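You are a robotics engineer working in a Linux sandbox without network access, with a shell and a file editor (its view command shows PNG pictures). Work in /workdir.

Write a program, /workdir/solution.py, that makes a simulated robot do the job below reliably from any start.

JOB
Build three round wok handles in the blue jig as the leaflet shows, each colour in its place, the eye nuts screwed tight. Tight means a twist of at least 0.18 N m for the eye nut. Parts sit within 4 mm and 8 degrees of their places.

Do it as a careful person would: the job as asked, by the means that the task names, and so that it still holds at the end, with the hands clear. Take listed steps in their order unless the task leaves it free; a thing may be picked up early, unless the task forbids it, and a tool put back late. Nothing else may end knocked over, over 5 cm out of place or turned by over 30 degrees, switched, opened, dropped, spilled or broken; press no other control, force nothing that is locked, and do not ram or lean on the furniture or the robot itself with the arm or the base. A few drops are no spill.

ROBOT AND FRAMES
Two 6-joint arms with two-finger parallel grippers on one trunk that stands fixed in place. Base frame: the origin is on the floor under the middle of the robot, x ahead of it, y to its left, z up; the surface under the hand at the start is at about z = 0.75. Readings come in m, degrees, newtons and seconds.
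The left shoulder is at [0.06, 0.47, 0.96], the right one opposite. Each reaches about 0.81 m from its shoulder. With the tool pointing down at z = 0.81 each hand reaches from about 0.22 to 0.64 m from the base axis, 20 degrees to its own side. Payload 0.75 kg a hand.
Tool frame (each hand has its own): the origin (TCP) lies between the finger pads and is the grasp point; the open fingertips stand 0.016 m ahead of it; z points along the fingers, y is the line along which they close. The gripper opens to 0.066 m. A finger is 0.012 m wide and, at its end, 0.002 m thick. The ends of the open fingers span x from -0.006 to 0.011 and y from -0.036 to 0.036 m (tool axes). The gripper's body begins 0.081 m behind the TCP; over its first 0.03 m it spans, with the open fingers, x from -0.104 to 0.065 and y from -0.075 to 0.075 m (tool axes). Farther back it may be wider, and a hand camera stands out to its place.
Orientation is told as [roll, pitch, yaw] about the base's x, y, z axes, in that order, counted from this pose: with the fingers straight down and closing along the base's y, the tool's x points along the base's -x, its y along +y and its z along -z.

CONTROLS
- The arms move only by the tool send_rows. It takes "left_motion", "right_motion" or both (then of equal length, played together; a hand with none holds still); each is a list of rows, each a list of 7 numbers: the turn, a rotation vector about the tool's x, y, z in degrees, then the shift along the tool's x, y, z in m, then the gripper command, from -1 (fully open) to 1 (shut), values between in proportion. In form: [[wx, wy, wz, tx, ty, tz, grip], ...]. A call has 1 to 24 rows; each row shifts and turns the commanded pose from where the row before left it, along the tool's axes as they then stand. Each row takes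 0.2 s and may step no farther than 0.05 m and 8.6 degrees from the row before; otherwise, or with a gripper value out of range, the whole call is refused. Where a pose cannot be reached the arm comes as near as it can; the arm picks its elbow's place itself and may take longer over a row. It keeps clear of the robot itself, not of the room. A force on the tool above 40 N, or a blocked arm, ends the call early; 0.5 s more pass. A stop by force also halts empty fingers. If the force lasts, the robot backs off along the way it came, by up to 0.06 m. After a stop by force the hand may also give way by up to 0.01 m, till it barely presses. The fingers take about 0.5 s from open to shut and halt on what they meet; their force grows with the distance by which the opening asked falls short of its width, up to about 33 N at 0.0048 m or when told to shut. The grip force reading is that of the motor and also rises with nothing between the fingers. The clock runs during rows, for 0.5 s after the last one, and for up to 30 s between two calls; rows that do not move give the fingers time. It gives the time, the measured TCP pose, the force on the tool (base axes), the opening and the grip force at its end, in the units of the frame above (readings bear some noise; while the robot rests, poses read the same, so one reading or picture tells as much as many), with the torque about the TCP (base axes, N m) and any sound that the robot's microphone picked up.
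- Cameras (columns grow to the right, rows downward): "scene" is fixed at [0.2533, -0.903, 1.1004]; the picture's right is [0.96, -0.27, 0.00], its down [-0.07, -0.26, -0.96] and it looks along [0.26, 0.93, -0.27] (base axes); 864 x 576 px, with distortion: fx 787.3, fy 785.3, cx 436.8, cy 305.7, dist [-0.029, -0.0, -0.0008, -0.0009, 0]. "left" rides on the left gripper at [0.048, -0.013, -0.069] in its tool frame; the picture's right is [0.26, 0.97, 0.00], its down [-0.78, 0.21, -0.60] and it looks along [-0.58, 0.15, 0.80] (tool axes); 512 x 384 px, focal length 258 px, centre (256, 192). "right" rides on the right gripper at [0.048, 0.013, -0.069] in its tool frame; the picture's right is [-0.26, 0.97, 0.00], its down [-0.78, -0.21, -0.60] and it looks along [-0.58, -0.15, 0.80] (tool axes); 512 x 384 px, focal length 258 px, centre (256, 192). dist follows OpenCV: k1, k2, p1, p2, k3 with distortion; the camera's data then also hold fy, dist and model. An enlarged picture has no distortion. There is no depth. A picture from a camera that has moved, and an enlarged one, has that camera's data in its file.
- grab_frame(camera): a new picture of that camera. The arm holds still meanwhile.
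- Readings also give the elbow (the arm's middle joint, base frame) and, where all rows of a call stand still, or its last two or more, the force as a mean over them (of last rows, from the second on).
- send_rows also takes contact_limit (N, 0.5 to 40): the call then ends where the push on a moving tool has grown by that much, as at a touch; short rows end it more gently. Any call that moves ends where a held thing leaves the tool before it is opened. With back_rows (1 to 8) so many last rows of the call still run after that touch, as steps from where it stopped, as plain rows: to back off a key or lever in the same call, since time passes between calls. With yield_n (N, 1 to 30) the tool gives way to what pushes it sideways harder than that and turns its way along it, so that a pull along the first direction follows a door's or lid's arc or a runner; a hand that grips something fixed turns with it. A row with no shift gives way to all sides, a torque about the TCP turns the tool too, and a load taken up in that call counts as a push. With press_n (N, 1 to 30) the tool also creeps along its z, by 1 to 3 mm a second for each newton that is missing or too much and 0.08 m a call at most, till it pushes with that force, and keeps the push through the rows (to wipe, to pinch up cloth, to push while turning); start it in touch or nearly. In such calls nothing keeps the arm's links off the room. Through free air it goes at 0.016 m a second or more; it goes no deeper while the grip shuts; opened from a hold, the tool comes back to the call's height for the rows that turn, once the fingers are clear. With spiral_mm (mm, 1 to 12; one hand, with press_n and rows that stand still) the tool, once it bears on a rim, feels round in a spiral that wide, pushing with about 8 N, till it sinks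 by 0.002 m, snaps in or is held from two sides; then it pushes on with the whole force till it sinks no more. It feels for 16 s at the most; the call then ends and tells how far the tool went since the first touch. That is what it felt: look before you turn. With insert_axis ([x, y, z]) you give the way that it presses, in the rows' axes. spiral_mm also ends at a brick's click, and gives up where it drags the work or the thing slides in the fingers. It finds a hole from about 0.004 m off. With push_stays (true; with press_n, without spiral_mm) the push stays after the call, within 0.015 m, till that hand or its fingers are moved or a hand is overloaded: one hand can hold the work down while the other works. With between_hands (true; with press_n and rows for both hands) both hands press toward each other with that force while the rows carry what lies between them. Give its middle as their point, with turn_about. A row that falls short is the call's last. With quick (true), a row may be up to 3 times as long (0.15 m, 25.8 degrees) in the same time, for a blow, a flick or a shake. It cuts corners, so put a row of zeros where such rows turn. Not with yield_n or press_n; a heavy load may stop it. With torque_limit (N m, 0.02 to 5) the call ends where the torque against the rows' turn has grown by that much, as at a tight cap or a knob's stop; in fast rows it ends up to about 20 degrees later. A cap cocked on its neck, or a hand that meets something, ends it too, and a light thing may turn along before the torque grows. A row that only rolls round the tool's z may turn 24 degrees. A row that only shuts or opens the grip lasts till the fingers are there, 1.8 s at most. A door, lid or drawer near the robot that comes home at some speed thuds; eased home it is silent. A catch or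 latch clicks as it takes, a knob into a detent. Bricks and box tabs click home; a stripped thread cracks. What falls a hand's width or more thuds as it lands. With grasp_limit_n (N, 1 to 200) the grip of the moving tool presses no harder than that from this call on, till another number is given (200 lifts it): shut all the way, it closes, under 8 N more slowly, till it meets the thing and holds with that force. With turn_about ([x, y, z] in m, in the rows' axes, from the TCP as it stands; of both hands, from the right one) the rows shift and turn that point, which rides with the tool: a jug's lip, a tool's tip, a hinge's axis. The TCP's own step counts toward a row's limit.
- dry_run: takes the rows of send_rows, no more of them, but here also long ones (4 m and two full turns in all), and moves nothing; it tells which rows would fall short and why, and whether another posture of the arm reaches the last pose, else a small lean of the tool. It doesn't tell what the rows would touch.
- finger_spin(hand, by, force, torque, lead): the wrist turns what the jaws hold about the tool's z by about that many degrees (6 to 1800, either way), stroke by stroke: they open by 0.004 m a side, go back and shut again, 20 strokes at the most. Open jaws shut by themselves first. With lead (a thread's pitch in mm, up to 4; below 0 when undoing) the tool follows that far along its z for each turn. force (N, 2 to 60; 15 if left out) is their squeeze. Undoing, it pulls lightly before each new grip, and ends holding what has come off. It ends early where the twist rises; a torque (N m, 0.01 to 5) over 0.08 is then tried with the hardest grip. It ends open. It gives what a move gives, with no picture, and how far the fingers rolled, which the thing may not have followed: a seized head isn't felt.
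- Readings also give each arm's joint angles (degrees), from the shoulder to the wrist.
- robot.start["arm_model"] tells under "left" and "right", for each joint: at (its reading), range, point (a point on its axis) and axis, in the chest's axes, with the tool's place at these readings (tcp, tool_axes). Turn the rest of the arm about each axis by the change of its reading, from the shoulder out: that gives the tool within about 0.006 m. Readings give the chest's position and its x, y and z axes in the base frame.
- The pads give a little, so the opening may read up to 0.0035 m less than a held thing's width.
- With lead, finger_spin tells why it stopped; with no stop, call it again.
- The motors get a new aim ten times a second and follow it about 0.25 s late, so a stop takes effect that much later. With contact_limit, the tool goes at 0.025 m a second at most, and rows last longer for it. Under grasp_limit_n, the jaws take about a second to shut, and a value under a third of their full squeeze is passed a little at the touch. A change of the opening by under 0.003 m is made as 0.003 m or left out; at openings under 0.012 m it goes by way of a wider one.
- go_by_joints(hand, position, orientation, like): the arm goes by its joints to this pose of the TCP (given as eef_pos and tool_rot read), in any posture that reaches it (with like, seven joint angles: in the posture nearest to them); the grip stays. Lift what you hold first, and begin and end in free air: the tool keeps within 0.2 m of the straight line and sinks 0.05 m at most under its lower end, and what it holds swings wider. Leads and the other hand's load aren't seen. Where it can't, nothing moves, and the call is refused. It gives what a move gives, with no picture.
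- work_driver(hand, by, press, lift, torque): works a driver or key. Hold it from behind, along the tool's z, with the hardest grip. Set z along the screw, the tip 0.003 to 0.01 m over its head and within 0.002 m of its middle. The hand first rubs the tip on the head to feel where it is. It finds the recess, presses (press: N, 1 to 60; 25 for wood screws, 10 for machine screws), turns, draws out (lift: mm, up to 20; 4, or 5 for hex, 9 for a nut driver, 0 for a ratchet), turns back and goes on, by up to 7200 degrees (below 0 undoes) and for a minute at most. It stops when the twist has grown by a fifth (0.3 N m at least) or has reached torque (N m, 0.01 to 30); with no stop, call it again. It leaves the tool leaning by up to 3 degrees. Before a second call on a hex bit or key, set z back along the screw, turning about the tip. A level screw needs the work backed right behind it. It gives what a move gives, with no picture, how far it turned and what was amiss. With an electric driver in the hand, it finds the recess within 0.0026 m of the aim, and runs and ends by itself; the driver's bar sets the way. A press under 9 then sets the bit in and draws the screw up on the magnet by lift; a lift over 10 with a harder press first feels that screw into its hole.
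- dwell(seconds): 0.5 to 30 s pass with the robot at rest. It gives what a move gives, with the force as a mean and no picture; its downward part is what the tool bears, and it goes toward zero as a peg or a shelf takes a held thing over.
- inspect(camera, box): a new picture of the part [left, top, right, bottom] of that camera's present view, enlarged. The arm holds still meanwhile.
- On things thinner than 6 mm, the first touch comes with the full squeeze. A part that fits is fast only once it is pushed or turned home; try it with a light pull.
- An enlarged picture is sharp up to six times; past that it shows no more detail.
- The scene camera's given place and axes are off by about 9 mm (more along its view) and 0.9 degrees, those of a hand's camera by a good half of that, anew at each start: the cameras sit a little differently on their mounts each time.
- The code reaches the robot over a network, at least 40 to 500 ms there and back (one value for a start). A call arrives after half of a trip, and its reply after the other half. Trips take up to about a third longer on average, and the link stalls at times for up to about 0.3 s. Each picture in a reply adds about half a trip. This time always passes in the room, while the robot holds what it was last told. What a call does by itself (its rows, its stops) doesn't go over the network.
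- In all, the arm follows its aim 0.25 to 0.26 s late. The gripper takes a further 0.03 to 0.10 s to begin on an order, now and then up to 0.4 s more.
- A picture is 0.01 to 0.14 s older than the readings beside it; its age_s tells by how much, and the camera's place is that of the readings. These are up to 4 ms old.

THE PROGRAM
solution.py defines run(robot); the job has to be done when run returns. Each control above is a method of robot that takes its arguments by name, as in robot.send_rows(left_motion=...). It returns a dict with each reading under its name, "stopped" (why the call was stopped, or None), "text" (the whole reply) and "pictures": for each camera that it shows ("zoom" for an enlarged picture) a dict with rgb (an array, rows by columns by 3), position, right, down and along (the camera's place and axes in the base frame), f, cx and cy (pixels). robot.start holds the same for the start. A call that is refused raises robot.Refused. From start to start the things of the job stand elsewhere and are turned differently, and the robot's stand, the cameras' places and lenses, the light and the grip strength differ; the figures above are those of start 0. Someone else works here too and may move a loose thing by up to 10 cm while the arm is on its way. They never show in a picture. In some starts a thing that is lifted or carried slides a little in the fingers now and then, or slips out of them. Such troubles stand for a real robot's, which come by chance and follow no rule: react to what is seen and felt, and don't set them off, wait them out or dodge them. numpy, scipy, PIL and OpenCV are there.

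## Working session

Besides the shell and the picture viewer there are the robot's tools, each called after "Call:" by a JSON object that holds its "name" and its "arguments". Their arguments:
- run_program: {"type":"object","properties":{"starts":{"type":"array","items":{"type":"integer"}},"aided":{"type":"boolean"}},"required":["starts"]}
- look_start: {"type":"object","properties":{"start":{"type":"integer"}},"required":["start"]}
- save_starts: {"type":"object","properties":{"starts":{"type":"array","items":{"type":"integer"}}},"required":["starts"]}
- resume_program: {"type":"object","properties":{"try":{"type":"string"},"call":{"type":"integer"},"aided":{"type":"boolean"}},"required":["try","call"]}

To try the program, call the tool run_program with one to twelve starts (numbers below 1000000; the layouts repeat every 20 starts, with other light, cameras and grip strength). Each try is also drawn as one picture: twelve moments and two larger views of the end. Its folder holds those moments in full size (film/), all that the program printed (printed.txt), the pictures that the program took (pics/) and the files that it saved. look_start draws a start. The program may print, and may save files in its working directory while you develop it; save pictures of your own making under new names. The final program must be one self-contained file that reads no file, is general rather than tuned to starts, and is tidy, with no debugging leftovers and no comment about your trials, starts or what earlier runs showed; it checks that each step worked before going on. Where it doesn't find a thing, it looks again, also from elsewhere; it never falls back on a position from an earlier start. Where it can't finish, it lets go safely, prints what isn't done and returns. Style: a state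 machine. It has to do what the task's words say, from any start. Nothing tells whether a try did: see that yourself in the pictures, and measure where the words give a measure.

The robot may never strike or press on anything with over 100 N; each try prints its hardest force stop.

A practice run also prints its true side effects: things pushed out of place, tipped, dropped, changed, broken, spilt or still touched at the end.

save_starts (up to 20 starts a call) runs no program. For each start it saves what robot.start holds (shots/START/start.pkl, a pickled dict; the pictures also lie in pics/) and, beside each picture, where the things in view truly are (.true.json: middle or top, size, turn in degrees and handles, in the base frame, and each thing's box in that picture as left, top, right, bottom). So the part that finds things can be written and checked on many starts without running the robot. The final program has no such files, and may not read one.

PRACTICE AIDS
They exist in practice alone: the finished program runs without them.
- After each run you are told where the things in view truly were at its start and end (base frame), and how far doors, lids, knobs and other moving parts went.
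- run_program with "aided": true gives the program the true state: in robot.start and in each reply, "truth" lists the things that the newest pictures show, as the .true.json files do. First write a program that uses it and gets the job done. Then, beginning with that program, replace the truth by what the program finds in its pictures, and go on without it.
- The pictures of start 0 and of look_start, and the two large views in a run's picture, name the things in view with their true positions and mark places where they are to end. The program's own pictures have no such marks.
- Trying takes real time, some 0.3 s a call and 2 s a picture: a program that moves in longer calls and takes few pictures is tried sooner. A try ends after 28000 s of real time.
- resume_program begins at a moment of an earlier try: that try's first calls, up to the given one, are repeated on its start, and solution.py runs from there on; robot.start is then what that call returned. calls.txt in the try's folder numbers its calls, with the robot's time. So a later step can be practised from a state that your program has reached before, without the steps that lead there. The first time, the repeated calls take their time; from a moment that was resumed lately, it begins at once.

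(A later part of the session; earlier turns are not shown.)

View /workdir/v/a.png

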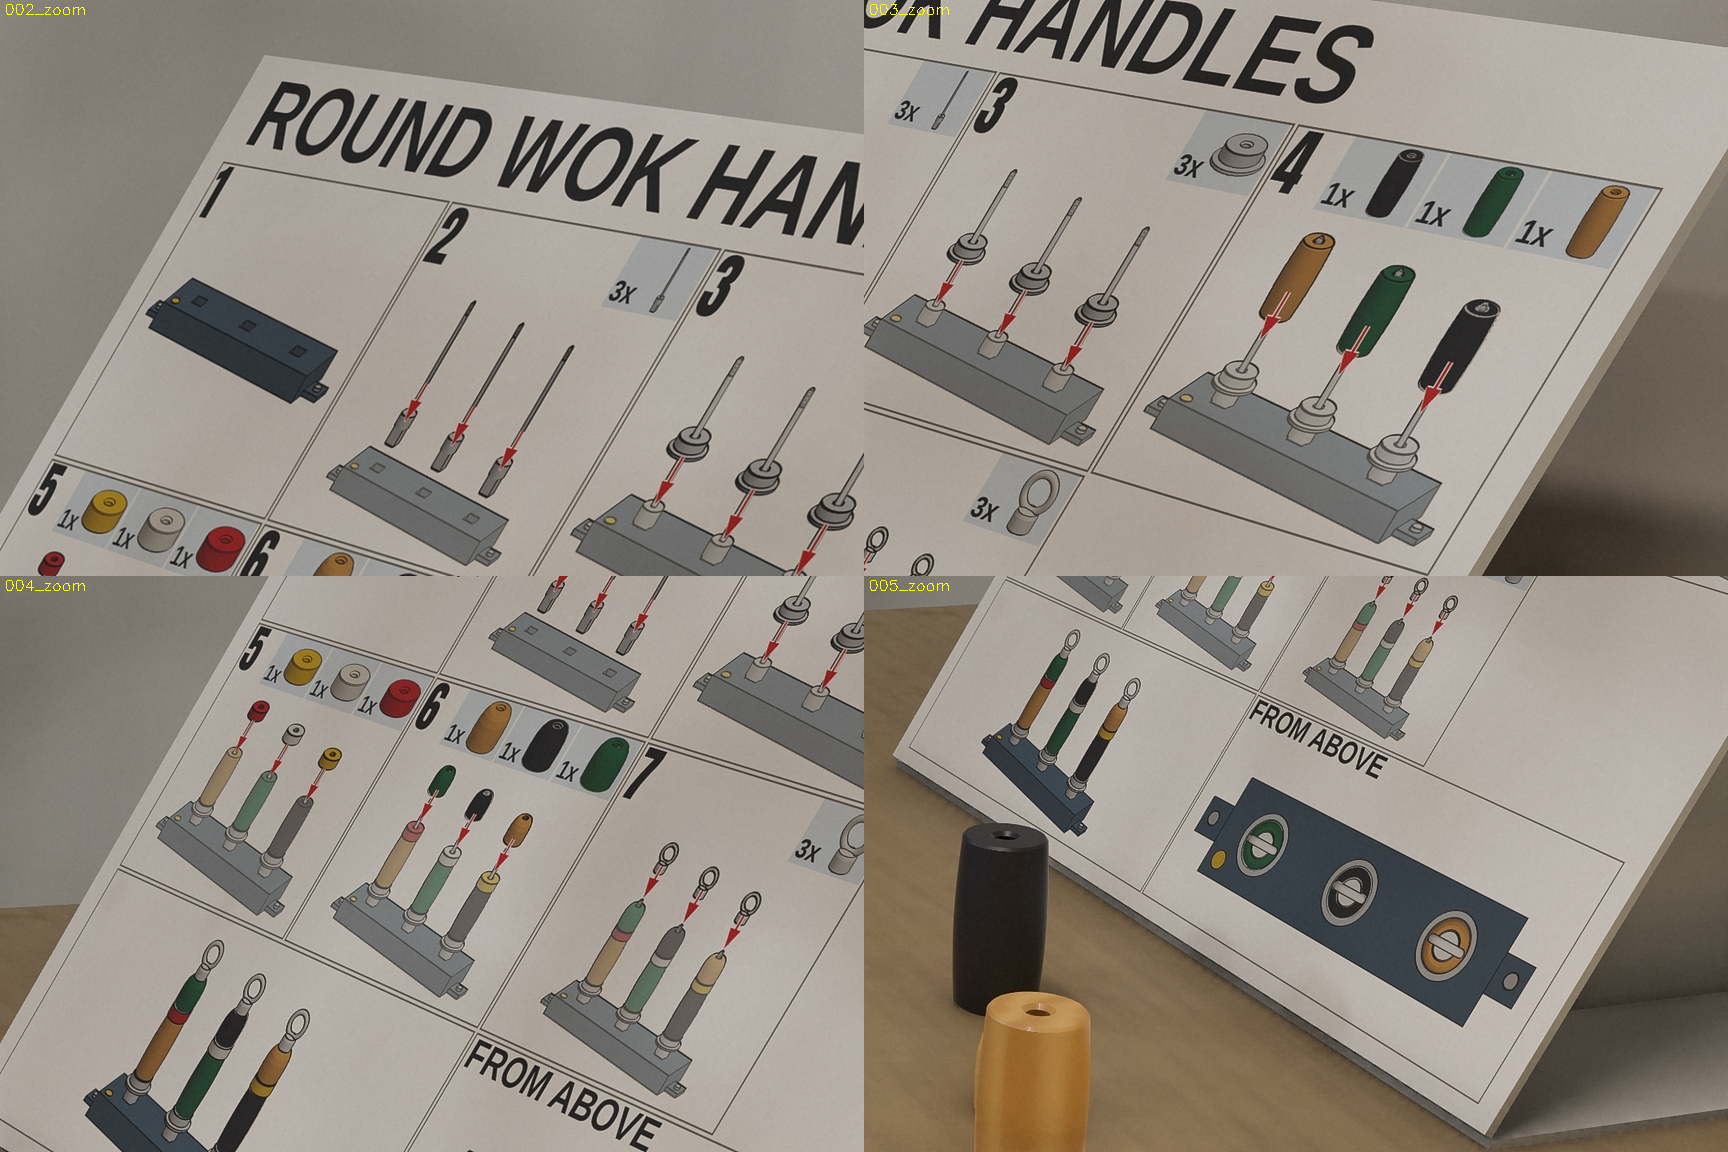

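View /workdir/v/b.png

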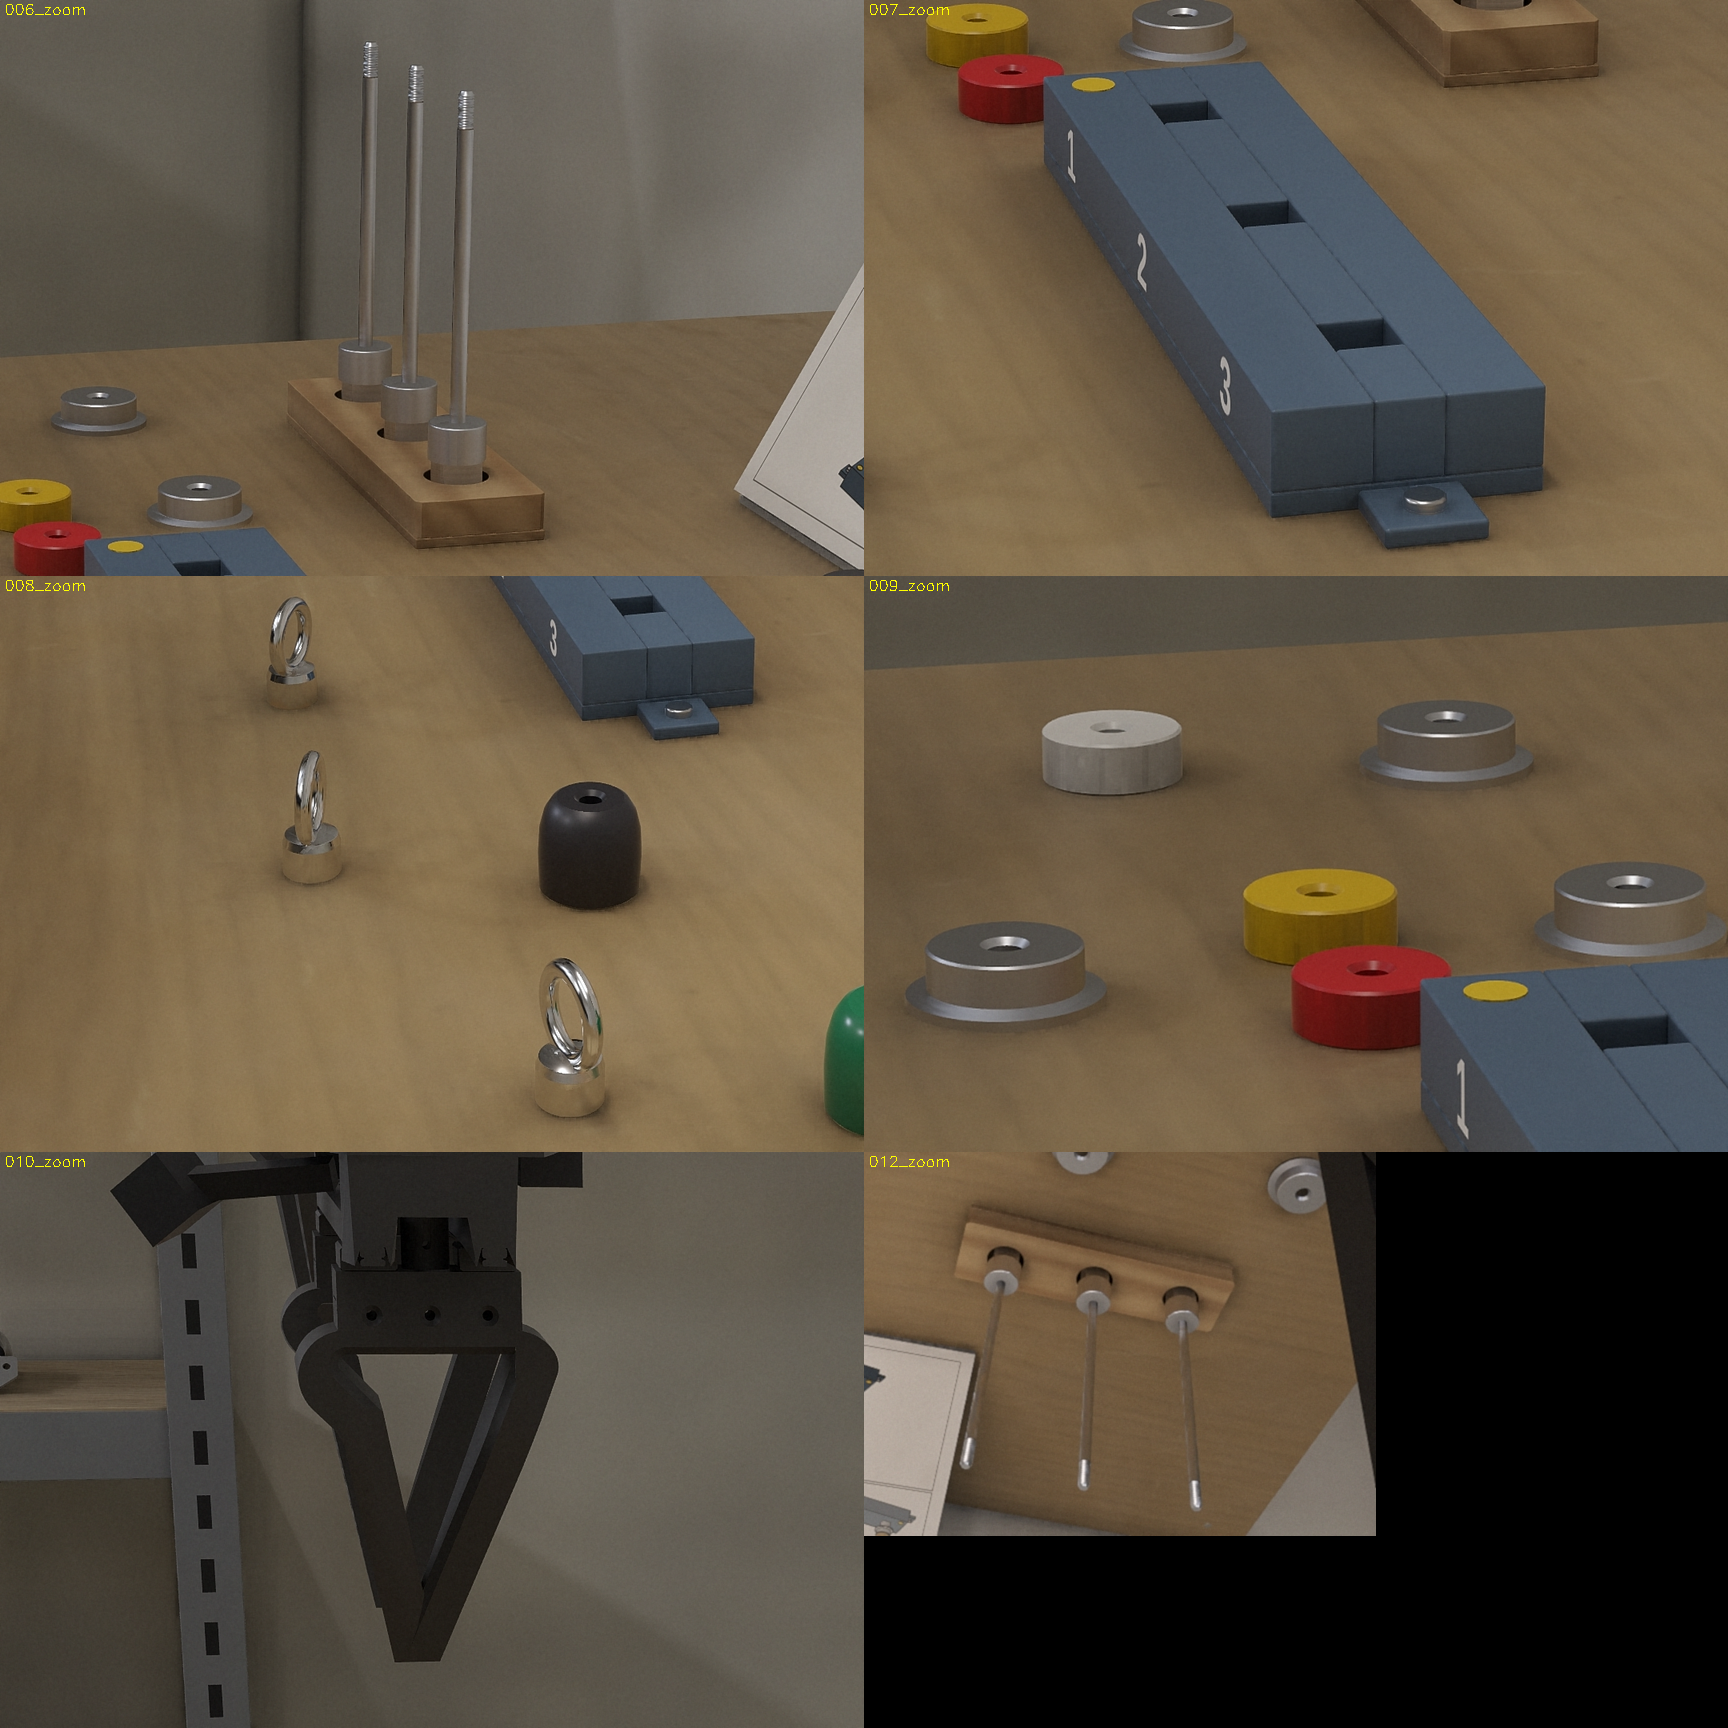

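```bash
cd /workdir; mkdir -p dev; cat > dev/jigs.py <<'EOF'
import pickle, json, numpy as np, cv2
from scipy.spatial.transform import Rotation as Rot
from scipy.optimize import least_squares
np.set_printoptions(precision=3,suppress=True,linewidth=200)
out={}
for i in range(20):
    s=pickle.load(open(f'shots/{i}/start.pkl','rb')); p=s['pictures']['scene']
    T=[t for t in json.load(open(f'shots/{i}/pics/000_scene.true.json'))['things'] if 'box' in t and t['box'][3]<574]
    R0=np.array([p['right'],p['down'],p['along']]); K=np.array([[p['f'],0,p['cx']],[0,p['fy'],p['cy']],[0,0,1]])
    X=np.array([t['centre'] for t in T]); U=np.array([[(t['box'][0]+t['box'][2])/2,(t['box'][1]+t['box'][3])/2] for t in T])
    def proj(x,X):
        R=Rot.from_rotvec(x[:3]).as_matrix()@R0
        return cv2.projectPoints((X-p['position']-x[3:])@R.T,np.zeros(3),np.zeros(3),K,p['dist'])[0][:,0]
    r=least_squares(lambda x:np.r_[(proj(x,X)-U).ravel(),x[:3]/0.02,x[3:]/0.01],np.zeros(6),loss='soft_l1'); x=r.x
    R=Rot.from_rotvec(x[:3]).as_matrix()@R0; c=p['position']+x[3:]
    # top view at the height of the jig's top
    xs=np.arange(0.62,0.36,-0.001); ys=np.arange(0.2,-0.35,-0.001)
    G=np.stack(np.meshgrid(xs,ys,indexing='ij'),-1); G=np.concatenate([G,np.full(G.shape[:2]+(1,),0.774)],-1)
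    uv=proj(x,G.reshape(-1,3)).reshape(G.shape[:2]+(2,)).astype(np.float32)
    top=cv2.remap(p['rgb'],uv[...,0],uv[...,1],cv2.INTER_LINEAR).astype(float)
    blue=((top[...,2]-top[...,0])/(top.sum(-1)+10)>0.08)
    n,l,st,_=cv2.connectedComponentsWithStats(blue.astype(np.uint8)); k=1+np.argmax(st[1:,4])
    hull=cv2.fillConvexPoly(np.zeros(blue.shape,np.uint8),cv2.convexHull(np.argwhere(l==k)[:,::-1].astype(np.int32)),1)
    g=top.sum(-1)
    resp=cv2.blur(g,(14,14))/cv2.medianBlur((g/3).astype(np.uint8),41).astype(float)/3
    resp[cv2.erode(hull,np.ones((25,25)))==0]=9
    P=[]
    for _ in range(3):
        a,b=np.unravel_index(resp.argmin(),resp.shape); P.append((xs[a],ys[b])); resp[max(a-30,0):a+30,max(b-30,0):b+30]=9
    P=np.array(sorted(P,key=lambda q:-q[1])); out[i]=P
    print(i,np.degrees(x[:3]),x[3:],P.ravel(),'yaw %.0f'%np.degrees(np.arctan2(P[2,0]-P[0,0],P[0,1]-P[2,1])),'dL',np.hypot(P[:,0]-.06,P[:,1]-.47),'dR',np.hypot(P[:,0]-.06,P[:,1]+.47))
pickle.dump(out,open('dev/jigs.pkl','wb'))
EOF
python3 dev/jigs.py
```

```text
0 [ 0.244  1.364 -0.012] [0.014 0.004 0.005] [ 0.498  0.061  0.498 -0.024  0.498 -0.109] yaw 0 dL [0.599 0.66  0.726] dR [0.688 0.625 0.568]
1 [0.153 0.02  1.751] [ 0.009  0.014 -0.01 ] [ 0.499  0.052  0.499 -0.035  0.5   -0.121] yaw 0 dL [0.606 0.669 0.737] dR [0.682 0.618 0.562]
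2 [-0.543 -0.247 -1.472] [ 0.019  0.009 -0.004] [ 0.499  0.06   0.499 -0.025  0.499 -0.111] yaw 0 dL [0.601 0.662 0.728] dR [0.688 0.625 0.567]
3 [ 0.429 -0.777 -1.132] [ 0.007  0.027 -0.003] [ 0.498  0.059  0.498 -0.026  0.498 -0.111] yaw 0 dL [0.601 0.662 0.728] dR [0.687 0.624 0.566]
4 [ 0.813  1.267 -0.034] [-0.006  0.006  0.001] [ 0.499  0.06   0.499 -0.024  0.5   -0.109] yaw 0 dL [0.601 0.661 0.727] dR [0.688 0.626 0.569]
5 [1.277 0.349 0.038] [ 0.007  0.011 -0.002] [0.62 0.2  0.62 0.2  0.62 0.2 ] yaw 0 dL [0.622 0.622 0.622] dR [0.873 0.873 0.873]
6 [ 0.077 -0.241  1.508] [ 0.012  0.01  -0.004] [ 0.498  0.051  0.498 -0.035  0.499 -0.122] yaw 0 dL [0.606 0.668 0.737] dR [0.681 0.617 0.56 ]
7 [ 1.083 -0.586  2.027] [ 0.009 -0.012  0.001] [0.62 0.2  0.62 0.2  0.62 0.2 ] yaw 0 dL [0.622 0.622 0.622] dR [0.873 0.873 0.873]
8 [-0.93  -0.036  1.025] [ 0.004 -0.007  0.003] [0.62 0.2  0.62 0.2  0.62 0.2 ] yaw 0 dL [0.622 0.622 0.622] dR [0.873 0.873 0.873]
9 [-0.188  0.138 -0.015] [ 0.008 -0.001  0.004] [ 0.498  0.059  0.499 -0.025  0.499 -0.11 ] yaw 0 dL [0.601 0.662 0.727] dR [0.687 0.625 0.568]
10 [ 0.061 -0.113 -0.119] [ 0.018 -0.002  0.006] [ 0.5    0.049  0.501 -0.037  0.501 -0.124] yaw 0 dL [0.609 0.672 0.74 ] dR [0.68  0.618 0.561]
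11 [-0.476  0.416  0.666] [ 0.008 -0.002  0.012] [ 0.498  0.059  0.499 -0.026  0.499 -0.111] yaw 0 dL [0.601 0.662 0.728] dR [0.687 0.624 0.567]
12 [0.64  0.825 0.159] [ 0.013 -0.003  0.007] [ 0.499 -0.041  0.5   -0.125  0.501 -0.211] yaw 1 dL [0.674 0.74  0.811] dR [0.614 0.559 0.511]
13 [-0.029  0.82  -0.384] [0.011 0.004 0.007] [ 0.498  0.06   0.499 -0.024  0.499 -0.109] yaw 0 dL [0.6   0.661 0.727] dR [0.688 0.626 0.568]
14 [ 0.519 -0.611 -0.177] [0.022 0.007 0.008] [ 0.499  0.06   0.5   -0.025  0.5   -0.11 ] yaw 0 dL [0.601 0.662 0.728] dR [0.688 0.626 0.569]
15 [-0.019 -0.15  -0.843] [-0.005 -0.007  0.01 ] [0.62 0.2  0.62 0.2  0.62 0.2 ] yaw 0 dL [0.622 0.622 0.622] dR [0.873 0.873 0.873]
16 [0.325 0.324 0.238] [ 0.011 -0.014 -0.001] [0.62 0.2  0.62 0.2  0.62 0.2 ] yaw 0 dL [0.622 0.622 0.622] dR [0.873 0.873 0.873]
17 [-0.335  0.555 -1.52 ] [ 0.013 -0.001  0.004] [ 0.498  0.06   0.498 -0.026  0.498 -0.112] yaw 0 dL [0.6   0.662 0.728] dR [0.688 0.624 0.566]
18 [ 0.436  0.715 -0.043] [ 0.01  -0.002  0.007] [0.62 0.2  0.62 0.2  0.62 0.2 ] yaw 0 dL [0.622 0.622 0.622] dR [0.873 0.873 0.873]
19 [0.526 0.133 0.325] [0.003 0.016 0.019] [ 0.5    0.05   0.5   -0.037  0.5   -0.124] yaw 0 dL [0.608 0.671 0.739] dR [0.681 0.617 0.56 ]
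```

```bash
cd /workdir; cat > dev/base.py <<'EOF'
import numpy as np, pickle, cv2, time
from scipy.spatial.transform import Rotation as Rot
np.set_printoptions(precision=4,suppress=True,linewidth=200)
DOWN=np.diag([-1.,1.,-1.])
def rv(v): return Rot.from_rotvec(v).as_matrix()
def lg(R): return Rot.from_matrix(R).as_rotvec()
def tool(az,tilt,roll=0.):
    return rv([0,0,np.radians(az)])@rv([0,-np.radians(tilt),0])@DOWN@rv([0,0,np.radians(roll)])
LOG=[]
class Arm:
    def __init__(s,robot,side):
        s.robot=robot; s.side=side; s.take(robot.start); s.cp=s.p.copy(); s.cR=s.R.copy(); s.grip=-1.
    def take(s,r):
        s.r=r; s.p=np.array(r[s.side+'_eef_pos']); s.R=Rot.from_euler('xyz',r[s.side+'_tool_rot'],degrees=True).as_matrix()@DOWN
        s.q=np.array(r[s.side+'_joint angles']); s.f=np.array(r[s.side+'_wrist_force']); s.w=r[s.side+'_gripper_width']
    def rows(s,p,R,step=0.03,turn=8.,n=1):
        w=lg(s.cR.T@R); n=max(n,int(np.ceil(max(np.linalg.norm(p-s.cp)/step,np.degrees(np.linalg.norm(w))/turn))))
        d=(p-s.cp)/n; out=[]
        for i in range(n):
            out.append([*np.degrees(w/n),*(s.cR.T@d),s.grip]); s.cR=s.cR@rv(w/n); s.cp=s.cp+d
        return out
    def send(s,rows,**kw):
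        for i in range(0,len(rows),24):
            r=s.robot.send_rows(**{s.side+'_motion':[[float(x) for x in q] for q in rows[i:i+24]]},**kw); s.take(r)
            LOG.append(dict(kind='move',side=s.side,cp=s.cp.copy(),cR=s.cR.copy(),r={k:v for k,v in r.items() if k!='pictures'}))
            if r['stopped']: print('STOP',r['stopped']); break
        return r
    def go(s,p,R=None,**kw):
        return s.send(s.rows(np.array(p,float),s.cR if R is None else R),**kw)
    def show(s,t=''):
        print(t,s.side,'err mm',np.round((s.p-s.cp)*1e3,1),'deg',np.round(np.degrees(lg(s.R@s.cR.T)),1),'q',s.q,'f',s.f,'w',s.w)
    def pic(s,box=None,cam=None):
        cam=cam or s.side
        r=s.robot.grab_frame(camera=cam) if box is None else s.robot.inspect(camera=cam,box=[float(b) for b in box])
        p=list(r['pictures'].values())[0]
        LOG.append(dict(kind='pic',side=s.side,cam=cam,pic=p,q=s.q.copy(),p=s.p.copy(),R=s.R.copy(),w=s.w,truth=r.get('truth')))
        return p
def dump(): pickle.dump(LOG,open('log.pkl','wb'))
EOF
cat dev/base.py > solution.py; cat >> solution.py <<'EOF'
def run(robot):
    L=Arm(robot,'left'); Rr=Arm(robot,'right')
    L.go([0.3,0.3,1.05],tool(-20,10)); L.show()
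    a=Rr
    a.go([0.44,-0.08,0.97],tool(35,35)); a.show(); a.pic()
    for ax in range(3):
        for sg,n in ((1,8),(-1,14),(1,6)):
            for k in range(n):
                d=np.zeros(3); d[ax]=sg*0.0015
                a.go(a.cp+d); print(ax,sg,np.round(a.cp*1e3,1),np.round(a.p*1e3,1),a.q,a.f)
            a.pic()
    r=robot.dwell(seconds=3); a.take(r); a.show('dwell')
    dump()
EOF
```

```text
(no output)
```

Call:
{"name": "run_program", "arguments": {"starts": [0]}}

```text
start 0: the program ran to its end; ended at 106 s after 97 calls; force stops 0; side effects: none; picture: runs/003_start0/film.png
truly, at the start (base frame, m): socket rod middle [0.623, 0.285, 0.834], turned -90.0 degrees; flame guard middle [0.521, 0.33, 0.756], turned -104.0 degrees; beech long grip middle [0.597, -0.258, 0.781], turned -105.0 degrees; red grip band middle [0.467, 0.146, 0.756], turned -98.0 degrees; green grip end middle [0.48, -0.403, 0.765], turned -107.0 degrees; socket rod middle [0.623, 0.225, 0.834], turned -90.0 degrees; flame guard middle [0.399, 0.179, 0.756], turned -61.0 degrees; green long grip middle [0.564, -0.418, 0.781], turned -58.0 degrees; white grip band middle [0.445, 0.338, 0.756], turned -80.0 degrees; black grip end middle [0.437, -0.272, 0.765], turned -103.0 degrees; socket rod middle [0.623, 0.165, 0.834], turned -90.0 degrees; flame guard middle [0.53, 0.192, 0.756], turned -102.0 degrees; black long grip middle [0.657, -0.11, 0.781], turned -70.0 degrees; yellow grip band middle [0.467, 0.201, 0.756], turned -92.0 degrees; beech grip end middle [0.626, -0.196, 0.765], turned -127.0 degrees; eye nut middle [0.369, -0.112, 0.77], turned -124.0 degrees
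truly, at the end (base frame, m): socket rod middle [0.623, 0.285, 0.834], turned -90.0 degrees; flame guard middle [0.521, 0.33, 0.756], turned -104.0 degrees; beech long grip middle [0.597, -0.258, 0.781], turned -105.0 degrees; red grip band middle [0.467, 0.146, 0.756], turned -98.0 degrees; green grip end middle [0.48, -0.403, 0.765], turned -107.0 degrees; socket rod middle [0.623, 0.225, 0.834], turned -90.0 degrees; flame guard middle [0.399, 0.179, 0.756], turned -61.0 degrees; green long grip middle [0.564, -0.418, 0.781], turned -58.0 degrees; white grip band middle [0.445, 0.338, 0.756], turned -80.0 degrees; black grip end middle [0.437, -0.272, 0.765], turned -103.0 degrees; socket rod middle [0.623, 0.165, 0.834], turned -90.0 degrees; flame guard middle [0.53, 0.192, 0.756], turned -102.0 degrees; black long grip middle [0.657, -0.11, 0.781], turned -70.0 degrees; yellow grip band middle [0.467, 0.201, 0.756], turned -92.0 degrees; beech grip end middle [0.626, -0.196, 0.765], turned -127.0 degrees; eye nut middle [0.369, -0.112, 0.77], turned -124.0 degrees
5.1 -6.9]
2 1 [440. -80. 979.] [439.6 -82.3 968.7] [ 48.4  17.9   0.   90.1 -12.1  39.7  20.5] [-4.1 -4.7 -7.5]
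2 1 [440.  -80.  980.5] [440.3 -81.5 971.8] [ 48.4  17.9   0.   89.5 -12.   40.1  20.4] [-4.5 -5.5 -7.5]
2 1 [440. -80. 982.] [439.9 -81.5 972. ] [ 48.4  17.9   0.   89.5 -11.9  40.3  20.1] [-2.8 -3.  -6.9]
2 -1 [440.  -80.  980.5] [440.2 -81.2 972.5] [ 48.4  17.8   0.   89.4 -11.9  40.3  20.1] [ 1.   0.8 -3.9]
2 -1 [440. -80. 979.] [440.2 -81.1 972.8] [ 48.4  17.8   0.   89.4 -11.9  40.3  20.1] [-0.9 -0.8 -2.2]
2 -1 [440.  -80.  977.5] [440.3 -80.9 973.4] [ 48.5  17.8   0.   89.4 -12.   40.2  20.3] [3.1 2.9 2.4]
2 -1 [440. -80. 976.] [440.9 -80.  973.8] [ 48.5  17.8   0.   89.4 -12.   39.9  20.4] [7.2 7.4 3.7]
2 -1 [440.  -80.  974.5] [440.4 -80.1 972.7] [ 48.5  17.8   0.   89.6 -12.1  39.6  20.5] [6.  8.  4.2]
2 -1 [440. -80. 973.] [440.3 -80.3 972.3] [ 48.5  17.8   0.   89.8 -12.1  39.5  20.6] [7.6 7.9 3.5]
2 -1 [440.  -80.  971.5] [440.4 -80.  972. ] [ 48.5  17.8   0.   89.9 -12.1  39.2  20.6] [5.8 7.8 3.7]
2 -1 [440. -80. 970.] [440.6 -79.8 971.5] [ 48.5  17.8   0.   90.1 -12.2  38.8  20.6] [4.4 5.4 4.2]
2 -1 [440.  -80.  968.5] [440.2 -80.  970. ] [ 48.5  17.8   0.   90.4 -12.2  38.5  20.7] [5.3 5.8 5.7]
2 -1 [440. -80. 967.] [440.5 -79.8 970. ] [ 48.5  17.8   0.   90.4 -12.3  38.3  20.8] [5.  4.7 5.6]
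2 -1 [440.  -80.  965.5] [440.6 -79.8 969.9] [ 48.5  17.8   0.   90.5 -12.4  38.3  20.9] [-0.2 -1.6  3.8]
2 -1 [440. -80. 964.] [441.2 -79.5 969.7] [ 48.5  17.8   0.   90.6 -12.6  37.9  21.2] [2.9 3.8 6.4]
2 -1 [440.  -80.  962.5] [440.7 -79.9 968.2] [ 48.5  17.8   0.   90.9 -12.6  37.7  21.2] [3.  2.8 5.7]
2 -1 [440. -80. 961.] [440.1 -80.3 967. ] [ 48.5  17.8   0.   91.1 -12.7  37.4  21.3] [3.4 3.5 5.8]
2 1 [440.  -80.  962.5] [440.1 -80.4 966.5] [ 48.5  17.8   0.   91.1 -12.8  37.4  21.4] [-1.1 -0.6  3.2]
2 1 [440. -80. 964.] [440.2 -80.2 966.3] [ 48.5  17.8   0.   91.1 -12.8  37.4  21.4] [-2.9 -4.1 -0.1]
2 1 [440.  -80.  965.5] [439.3 -80.2 965.6] [ 48.6  17.8   0.   91.1 -12.8  37.7  21.4] [-2.  -4.8 -0.6]
2 1 [440. -80. 967.] [438.7 -80.4 965.7] [ 48.7  17.9   0.   91.1 -12.8  38.   21.4] [-7.8 -9.9 -3.8]
2 1 [440.  -80.  968.5] [438.6 -80.5 965.8] [ 48.7  17.9   0.   91.  -12.7  38.1  21.4] [-8.2 -9.  -4.4]
2 1 [440. -80. 970.] [439.  -80.  967.7] [ 48.7  17.9   0.   90.6 -12.6  38.4  21.2] [-8.6 -9.  -3.6]
dwell right err mm [-0.4  0.9 -1.2] deg [-0.2  0.2  0. ] q [ 48.7  17.9   0.   90.4 -12.6  38.5  21.2] f [-5.4 -6.4 -2.8] w 0.066
```

```bash
cd /workdir; ls runs; cat runs/003*/printed.txt | cut -c1-150; ls runs/003*
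```

```text
002_start0
003_start0
 left err mm [ 1.4 -0.4 -4.6] deg [ 0.3  0.8 -0. ] q [ 37.  -17.7   0.  111.7  -2.7  77.2  17.4] f [ 9.9 -8.2  5.6] w 0.066
 right err mm [-1.8  0.1  7.2] deg [0.4 0.  0. ] q [ 48.7  16.9   0.   90.4 -12.2  38.9  20.9] f [0.7 2.4 6.4] w 0.066
0 1 [441.5 -80.  970. ] [439.2 -80.1 972.9] [ 48.6  17.4   0.   90.4 -12.3  38.6  20.9] [-6.6 -6.7  0.3]
0 1 [443. -80. 970.] [440.  -80.3 972.9] [ 48.5  17.4   0.   90.4 -12.3  38.6  20.8] [-7.5 -7.1  0. ]
0 1 [444.5 -80.  970. ] [441.7 -81.  971.5] [ 48.3  17.7   0.   90.3 -12.2  38.6  20.5] [-10.8 -10.6  -1.5]
0 1 [446. -80. 970.] [443.2 -81.3 971.6] [ 48.1  17.8   0.   90.1 -12.   38.6  20.1] [-11.5 -11.9  -1.2]
0 1 [447.5 -80.  970. ] [445.3 -81.1 972.6] [ 47.9  17.9   0.   89.7 -11.8  38.6  19.8] [-11.5 -10.9  -2.9]
0 1 [449. -80. 970.] [446.2 -80.4 972.5] [ 47.9  18.2   0.   89.4 -11.7  38.7  19.7] [-11.1 -10.8  -3.4]
0 1 [450.5 -80.  970. ] [448.1 -80.3 972.4] [ 47.7  18.4   0.   89.  -11.5  38.8  19.4] [-12.2 -12.1  -2.5]
0 1 [452. -80. 970.] [449.9 -80.1 973.4] [ 47.6  18.6   0.   88.5 -11.3  39.   19.1] [-11.6 -12.5  -4.2]
0 -1 [450.5 -80.  970. ] [450.2 -79.9 973.6] [ 47.5  18.6   0.   88.5 -11.3  39.   19.1] [-4.1 -5.   1.6]
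0 -1 [449. -80. 970.] [450.1 -80.  973.4] [ 47.6  18.6   0.   88.5 -11.4  39.   19.3] [4.2 4.2 4.1]
0 -1 [447.5 -80.  970. ] [448.9 -80.  972. ] [ 47.7  18.6   0.   88.7 -11.6  39.   19.6] [5.2 4.8 3.8]
0 -1 [446. -80. 970.] [447.4 -79.9 970.7] [ 47.8  18.6   0.   88.9 -11.7  39.   19.8] [6.4 6.  3.5]
0 -1 [444.5 -80.  970. ] [446.2 -79.8 969.3] [ 48.   18.6   0.   89.1 -11.8  39.   20. ] [6.8 5.9 3.4]
0 -1 [443. -80. 970.] [445.1 -79.8 968.1] [ 48.1  18.6   0.   89.3 -11.9  39.   20.2] [6.7 6.6 3.3]
0 -1 [441.5 -80.  970. ] [443.6 -79.8 966.8] [ 48.2  18.6   0.   89.5 -12.1  38.9  20.4] [8.1 8.2 2. ]
0 -1 [440. -80. 970.] [441.8 -79.5 965.3] [ 48.4  18.6   0.   89.8 -12.2  38.9  20.7] [9.7 9.6 1.6]
0 -1 [438.5 -80.  970. ] [440.2 -79.8 963.1] [ 48.6  18.6   0.   90.2 -12.4  38.8  21.1] [ 9.9 11.   2.4]
0 -1 [437. -80. 970.] [438.2 -79.3 961.4] [ 48.8  18.5   0.   90.5 -12.6  38.7  21.3] [11.2 11.5  1.4]
0 -1 [435.5 -80.  970. ] [436.9 -79.8 960.1] [ 48.9  18.5   0.   90.7 -12.7  38.7  21.5] [11.4 12.9  1.4]
0 -1 [434. -80. 970.] [435.3 -79.9 958. ] [ 49.1  18.5   0.   91.1 -12.9  38.6  21.8] [11.8 13.   0.4]
0 -1 [432.5 -80.  970. ] [433.6 -79.9 957.3] [ 49.2  18.3   0.   91.5 -13.2  38.4  22.2] [12.6 14.2  1. ]
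0 -1 [431. -80. 970.] [431.9 -80.3 957.6] [ 49.4  18.1   0.   91.8 -13.3  38.4  22.5] [13.  14.  -0.2]
0 1 [432.5 -80.  970. ] [431.8 -80.3 957.7] [ 49.4  18.1   0.   91.9 -13.3  38.3  22.4] [ 4.6  5.9 -4.9]
0 1 [434. -80. 970.] [431.7 -80.2 958.1] [ 49.4  18.    0.   91.9 -13.3  38.4  22.3] [-0.9  0.2 -6.3]
0 1 [435.5 -80.  970. ] [433.1 -80.9 958.7] [ 49.2  18.    0.   91.8 -13.1  38.4  21.9] [-3.1 -3.2 -6. ]
0 1 [437. -80. 970.] [434.5 -80.  961.5] [ 49.1  18.    0.   91.4 -12.9  38.4  21.7] [-5.5 -4.7 -6.3]
0 1 [438.5 -80.  970. ] [436.  -80.1 962.6] [ 48.9  18.    0.   91.2 -12.7  38.4  21.4] [-5.4 -7.2 -5. ]
0 1 [440. -80. 970.] [438.2 -80.4 964.7] [ 48.7  18.    0.   90.8 -12.5  38.4  21. ] [-6.5 -8.2 -5.2]
1 1 [440.  -78.5 970. ] [439.3 -79.6 967.5] [ 48.7  18.    0.   90.4 -12.5  38.6  21. ] [-8.1 -9.  -4.9]
1 1 [440. -77. 970.] [439.9 -79.  968.8] [ 48.7  18.    0.   90.2 -12.5  38.7  21. ] [ -7.2 -11.2  -5. ]
1 1 [440.  -75.5 970. ] [439.3 -77.1 970.8] [ 48.8  18.    0.   89.9 -12.5  38.8  21.2] [ -9.1 -12.   -4.2]
1 1 [440. -74. 970.] [439.4 -76.1 971.8] [ 48.9  18.    0.   89.7 -12.6  38.9  21.4] [-10.5 -11.9  -3.2]
1 1 [440.  -72.5 970. ] [439.4 -74.6 972.8] [ 49.1  18.1   0.   89.3 -12.7  39.1  21.5] [-10.2 -13.1  -3. ]
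1 1 [440. -71. 970.] [438.6 -72.7 972.7] [ 49.3  18.4   0.   89.  -12.8  39.2  21.8] [ -9.6 -12.8  -2.8]
1 1 [440.  -69.5 970. ] [439.  -70.9 972. ] [ 49.4  18.6   0.   88.7 -13.   39.3  22. ] [-10.7 -14.   -2.8]
1 1 [440. -68. 970.] [439.7 -69.8 971.5] [ 49.5  18.9   0.   88.4 -13.   39.4  22. ] [ -9.2 -13.8  -2.8]
1 -1 [440.  -69.5 970. ] [439.4 -69.4 971.7] [ 49.5  18.9   0.   88.3 -13.   39.4  22.1] [-4.6 -6.  -1.2]
1 -1 [440. -71. 970.] [439.5 -69.5 971.6] [ 49.5  18.9   0.   88.3 -13.   39.4  22.1] [2.7 4.4 3.6]
1 -1 [440.  -72.5 970. ] [439.5 -72.2 969. ] [ 49.3  18.9   0.   88.7 -13.   39.4  21.9] [5.4 6.9 4. ]
1 -1 [440. -74. 970.] [440.2 -72.8 968.6] [ 49.2  18.9   0.   88.8 -12.8  39.4  21.7] [5.2 8.1 4.2]
1 -1 [440.  -75.5 970. ] [439.4 -74.  965.8] [ 49.1  18.9   0.   89.2 -12.8  39.2  21.6] [7.4 9.6 3.5]
1 -1 [440. -77. 970.] [439.5 -76.  963.8] [ 49.   18.9   0.   89.6 -12.7  39.1  21.4] [ 8.2 11.3  2.6]
1 -1 [440.  -78.5 970. ] [439.9 -77.5 962.3] [ 48.8  18.9   0.   89.8 -12.6  38.9  21.3] [ 8.1 13.1  2.7]
1 -1 [440. -80. 970.] [439.8 -78.7 960.5] [ 48.7  18.9   0.   90.2 -12.5  38.7  21.1] [10.  12.8  0.7]
1 -1 [440.  -81.5 970. ] [439.5 -79.2 960. ] [ 48.7  18.9   0.   90.3 -12.5  38.7  21.1] [10.2 13.3  1.1]
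1 -1 [440. -83. 970.] [439.9 -81.1 958.6] [ 48.5  18.8   0.   90.5 -12.4  38.6  20.8] [11.9 14.4  0.3]
1 -1 [440.  -84.5 970. ] [439.2 -82.3 958.3] [ 48.5  18.6   0.   90.9 -12.3  38.6  20.8] [11.7 14.7  0.4]
1 -1 [440. -86. 970.] [439.2 -83.8 958.3] [ 48.3  18.4   0.   91.2 -12.2  38.5  20.6] [11.4 13.8 -0.2]
1 -1 [440.  -87.5 970. ] [439.9 -85.  958.6] [ 48.2  18.4   0.   91.3 -12.1  38.4  20.4] [11.8 15.   0.4]
1 -1 [440. -89. 970.] [439.9 -87.4 957.7] [ 47.9  18.1   0.   91.9 -12.1  38.   20.2] [10.7 14.7 -0.5]
1 1 [440.  -87.5 970. ] [439.8 -87.6 957.7] [ 47.9  18.    0.   92.  -12.1  38.   20.2] [ 5.4  7.2 -3.1]
1 1 [440. -86. 970.] [439.5 -87.3 958.1] [ 48.   18.    0.   92.  -12.1  38.   20.2] [ 0.4 -2.5 -5.6]
1 1 [440.  -84.5 970. ] [439.2 -86.8 958.4] [ 48.1  17.9   0.   91.9 -12.1  38.   20.3] [-2.2 -2.8 -6.6]
1 1 [440. -83. 970.] [439.6 -85.2 961.1] [ 48.1  17.9   0.   91.5 -12.2  38.1  20.5] [-3.4 -5.2 -5.9]
1 1 [440.  -81.5 970. ] [439.5 -84.6 961.9] [ 48.2  17.9   0.   91.4 -12.2  38.1  20.5] [-3.8 -6.3 -5.7]
1 1 [440. -80. 970.] [439.5 -81.9 964.9] [ 48.4  17.9   0.   91.  -12.3  38.2  20.8] [-6.2 -8.  -4.9]
2 1 [440.  -80.  971.5] [439.7 -82.1 965.7] [ 48.4  17.9   0.   90.8 -12.3  38.6  20.8] [-6.7 -8.  -5.5]
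2 1 [440. -80. 973.] [439.7 -82.2 966.1] [ 48.4  17.9   0.   90.7 -12.3  38.8  20.8] [-5.6 -6.7 -6. ]
2 1 [440.  -80.  974.5] [439.5 -82.3 966.8] [ 48.4  17.9   0.   90.5 -12.2  39.1  20.7] [-5.8 -6.8 -5.8]
2 1 [440. -80. 976.] [439.5 -82.3 967.1] [ 48.4  17.9   0.   90.5 -12.2  39.2  20.7] [-4.3 -6.2 -5.6]
2 1 [440.  -80.  977.5] [439.8 -82.4 968.2] [ 48.4  17.9   0.   90.2 -12.1  39.6  20.5] [-5.4 -5.1 -6.9]
2 1 [440. -80. 979.] [439.6 -82.3 968.7] [ 48.4  17.9   0.   90.1 -12.1  39.7  20.5] [-4.1 -4.7 -7.5]
2 1 [440.  -80.  980.5] [440.3 -81.5 971.8] [ 48.4  17.9   0.   89.5 -12.   40.1  20.4] [-4.5 -5.5 -7.5]
2 1 [440. -80. 982.] [439.9 -81.5 972. ] [ 48.4  17.9   0.   89.5 -11.9  40.3  20.1] [-2.8 -3.  -6.9]
2 -1 [440.  -80.  980.5] [440.2 -81.2 972.5] [ 48.4  17.8   0.   89.4 -11.9  40.3  20.1] [ 1.   0.8 -3.9]
2 -1 [440. -80. 979.] [440.2 -81.1 972.8] [ 48.4  17.8   0.   89.4 -11.9  40.3  20.1] [-0.9 -0.8 -2.2]
2 -1 [440.  -80.  977.5] [440.3 -80.9 973.4] [ 48.5  17.8   0.   89.4 -12.   40.2  20.3] [3.1 2.9 2.4]
2 -1 [440. -80. 976.] [440.9 -80.  973.8] [ 48.5  17.8   0.   89.4 -12.   39.9  20.4] [7.2 7.4 3.7]
2 -1 [440.  -80.  974.5] [440.4 -80.1 972.7] [ 48.5  17.8   0.   89.6 -12.1  39.6  20.5] [6.  8.  4.2]
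2 -1 [440. -80. 973.] [440.3 -80.3 972.3] [ 48.5  17.8   0.   89.8 -12.1  39.5  20.6] [7.6 7.9 3.5]
2 -1 [440.  -80.  971.5] [440.4 -80.  972. ] [ 48.5  17.8   0.   89.9 -12.1  39.2  20.6] [5.8 7.8 3.7]
2 -1 [440. -80. 970.] [440.6 -79.8 971.5] [ 48.5  17.8   0.   90.1 -12.2  38.8  20.6] [4.4 5.4 4.2]
2 -1 [440.  -80.  968.5] [440.2 -80.  970. ] [ 48.5  17.8   0.   90.4 -12.2  38.5  20.7] [5.3 5.8 5.7]
2 -1 [440. -80. 967.] [440.5 -79.8 970. ] [ 48.5  17.8   0.   90.4 -12.3  38.3  20.8] [5.  4.7 5.6]
2 -1 [440.  -80.  965.5] [440.6 -79.8 969.9] [ 48.5  17.8   0.   90.5 -12.4  38.3  20.9] [-0.2 -1.6  3.8]
2 -1 [440. -80. 964.] [441.2 -79.5 969.7] [ 48.5  17.8   0.   90.6 -12.6  37.9  21.2] [2.9 3.8 6.4]
2 -1 [440.  -80.  962.5] [440.7 -79.9 968.2] [ 48.5  17.8   0.   90.9 -12.6  37.7  21.2] [3.  2.8 5.7]
2 -1 [440. -80. 961.] [440.1 -80.3 967. ] [ 48.5  17.8   0.   91.1 -12.7  37.4  21.3] [3.4 3.5 5.8]
2 1 [440.  -80.  962.5] [440.1 -80.4 966.5] [ 48.5  17.8   0.   91.1 -12.8  37.4  21.4] [-1.1 -0.6  3.2]
2 1 [440. -80. 964.] [440.2 -80.2 966.3] [ 48.5  17.8   0.   91.1 -12.8  37.4  21.4] [-2.9 -4.1 -0.1]
2 1 [440.  -80.  965.5] [439.3 -80.2 965.6] [ 48.6  17.8   0.   91.1 -12.8  37.7  21.4] [-2.  -4.8 -0.6]
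2 1 [440. -80. 967.] [438.7 -80.4 965.7] [ 48.7  17.9   0.   91.1 -12.8  38.   21.4] [-7.8 -9.9 -3.8]
2 1 [440.  -80.  968.5] [438.6 -80.5 965.8] [ 48.7  17.9   0.   91.  -12.7  38.1  21.4] [-8.2 -9.  -4.4]
2 1 [440. -80. 970.] [439.  -80.  967.7] [ 48.7  17.9   0.   90.6 -12.6  38.4  21.2] [-8.6 -9.  -3.6]
dwell right err mm [-0.4  0.9 -1.2] deg [-0.2  0.2  0. ] q [ 48.7  17.9   0.   90.4 -12.6  38.5  21.2] f [-5.4 -6.4 -2.8] w 0.066
calls.txt
film
film.png
log.pkl
pics
printed.txt
solution.py
```

```bash
cd /workdir; cat dev/base.py > solution.py; cat >> solution.py <<'EOF'
def box(c,z):
    w,h=512/z,384/z
    return [c[0]-w/2,c[1]-h/2,c[0]+w/2,c[1]+h/2]
def look(a,X,z):
    s=-1 if a.side=='left' else 1
    p=a.pic(); d=np.array(X)-p['position']; u=256+p['f']*(d@p['right'])/(d@p['along']); v=192+p['f']*(d@p['down'])/(d@p['along'])
    a.pic(box((np.clip(u,256/z,512-256/z),np.clip(v,192/z,384-192/z)),z))
def run(robot):
    L=Arm(robot,'left'); R=Arm(robot,'right')
    t0=time.time()
    R.go([0.3,-0.3,1.05],tool(20,10))
    for az,tl,p,X,z in [(0,0,[0.45,0.22,0.95],None,0),(-20,20,[0.45,0.2,0.9],None,0),(-40,35,[0.44,0.15,0.83],[0.467,0.146,0.756],3),(-20,35,[0.38,0.185,0.80],[0.399,0.179,0.756],3),
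                    (-20,35,[0.42,0.2,0.9],None,0),(-45,20,[0.47,0.08,0.85],[0.5,0.06,0.775],2),(-45,40,[0.46,0.08,0.95],None,0),(0,40,[0.55,0.225,0.93],[0.623,0.225,0.91],4),(0,40,[0.54,0.225,0.84],[0.623,0.225,0.78],3)]:
        L.go(p,tool(az,tl)); L.show()
        if X: look(L,X,z)
        else: L.pic()
    L.go([0.45,0.225,0.97]); L.go([0.3,0.3,1.05],tool(-20,10))
    for az,tl,p,X,z in [(0,0,[0.45,-0.25,0.95],None,0),(20,20,[0.5,-0.2,0.92],None,0),(30,35,[0.34,-0.13,0.82],[0.369,-0.112,0.77],3),(0,35,[0.40,-0.272,0.82],[0.437,-0.272,0.765],3),(0,35,[0.54,-0.258,0.84],[0.597,-0.258,0.78],2),
                    (35,35,[0.46,-0.06,0.95],None,0),(45,15,[0.47,-0.05,0.95],None,0),(45,40,[0.48,-0.04,0.83],[0.5,-0.025,0.775],3)]:
        R.go(p,tool(az,tl)); R.show()
        if X: look(R,X,z)
        else: R.pic()
    R.go([0.4,-0.2,0.95],tool(0,0))
    for g in (-1,0,0.5,1):
        R.grip=g; R.send(R.rows(R.cp,R.cR,n=3)); R.show(); R.pic()
    R.pic(box((256,192),4))
    R.pic(cam='scene')
    print(time.time()-t0)
    dump()
EOF
```

```text
(no output)
```

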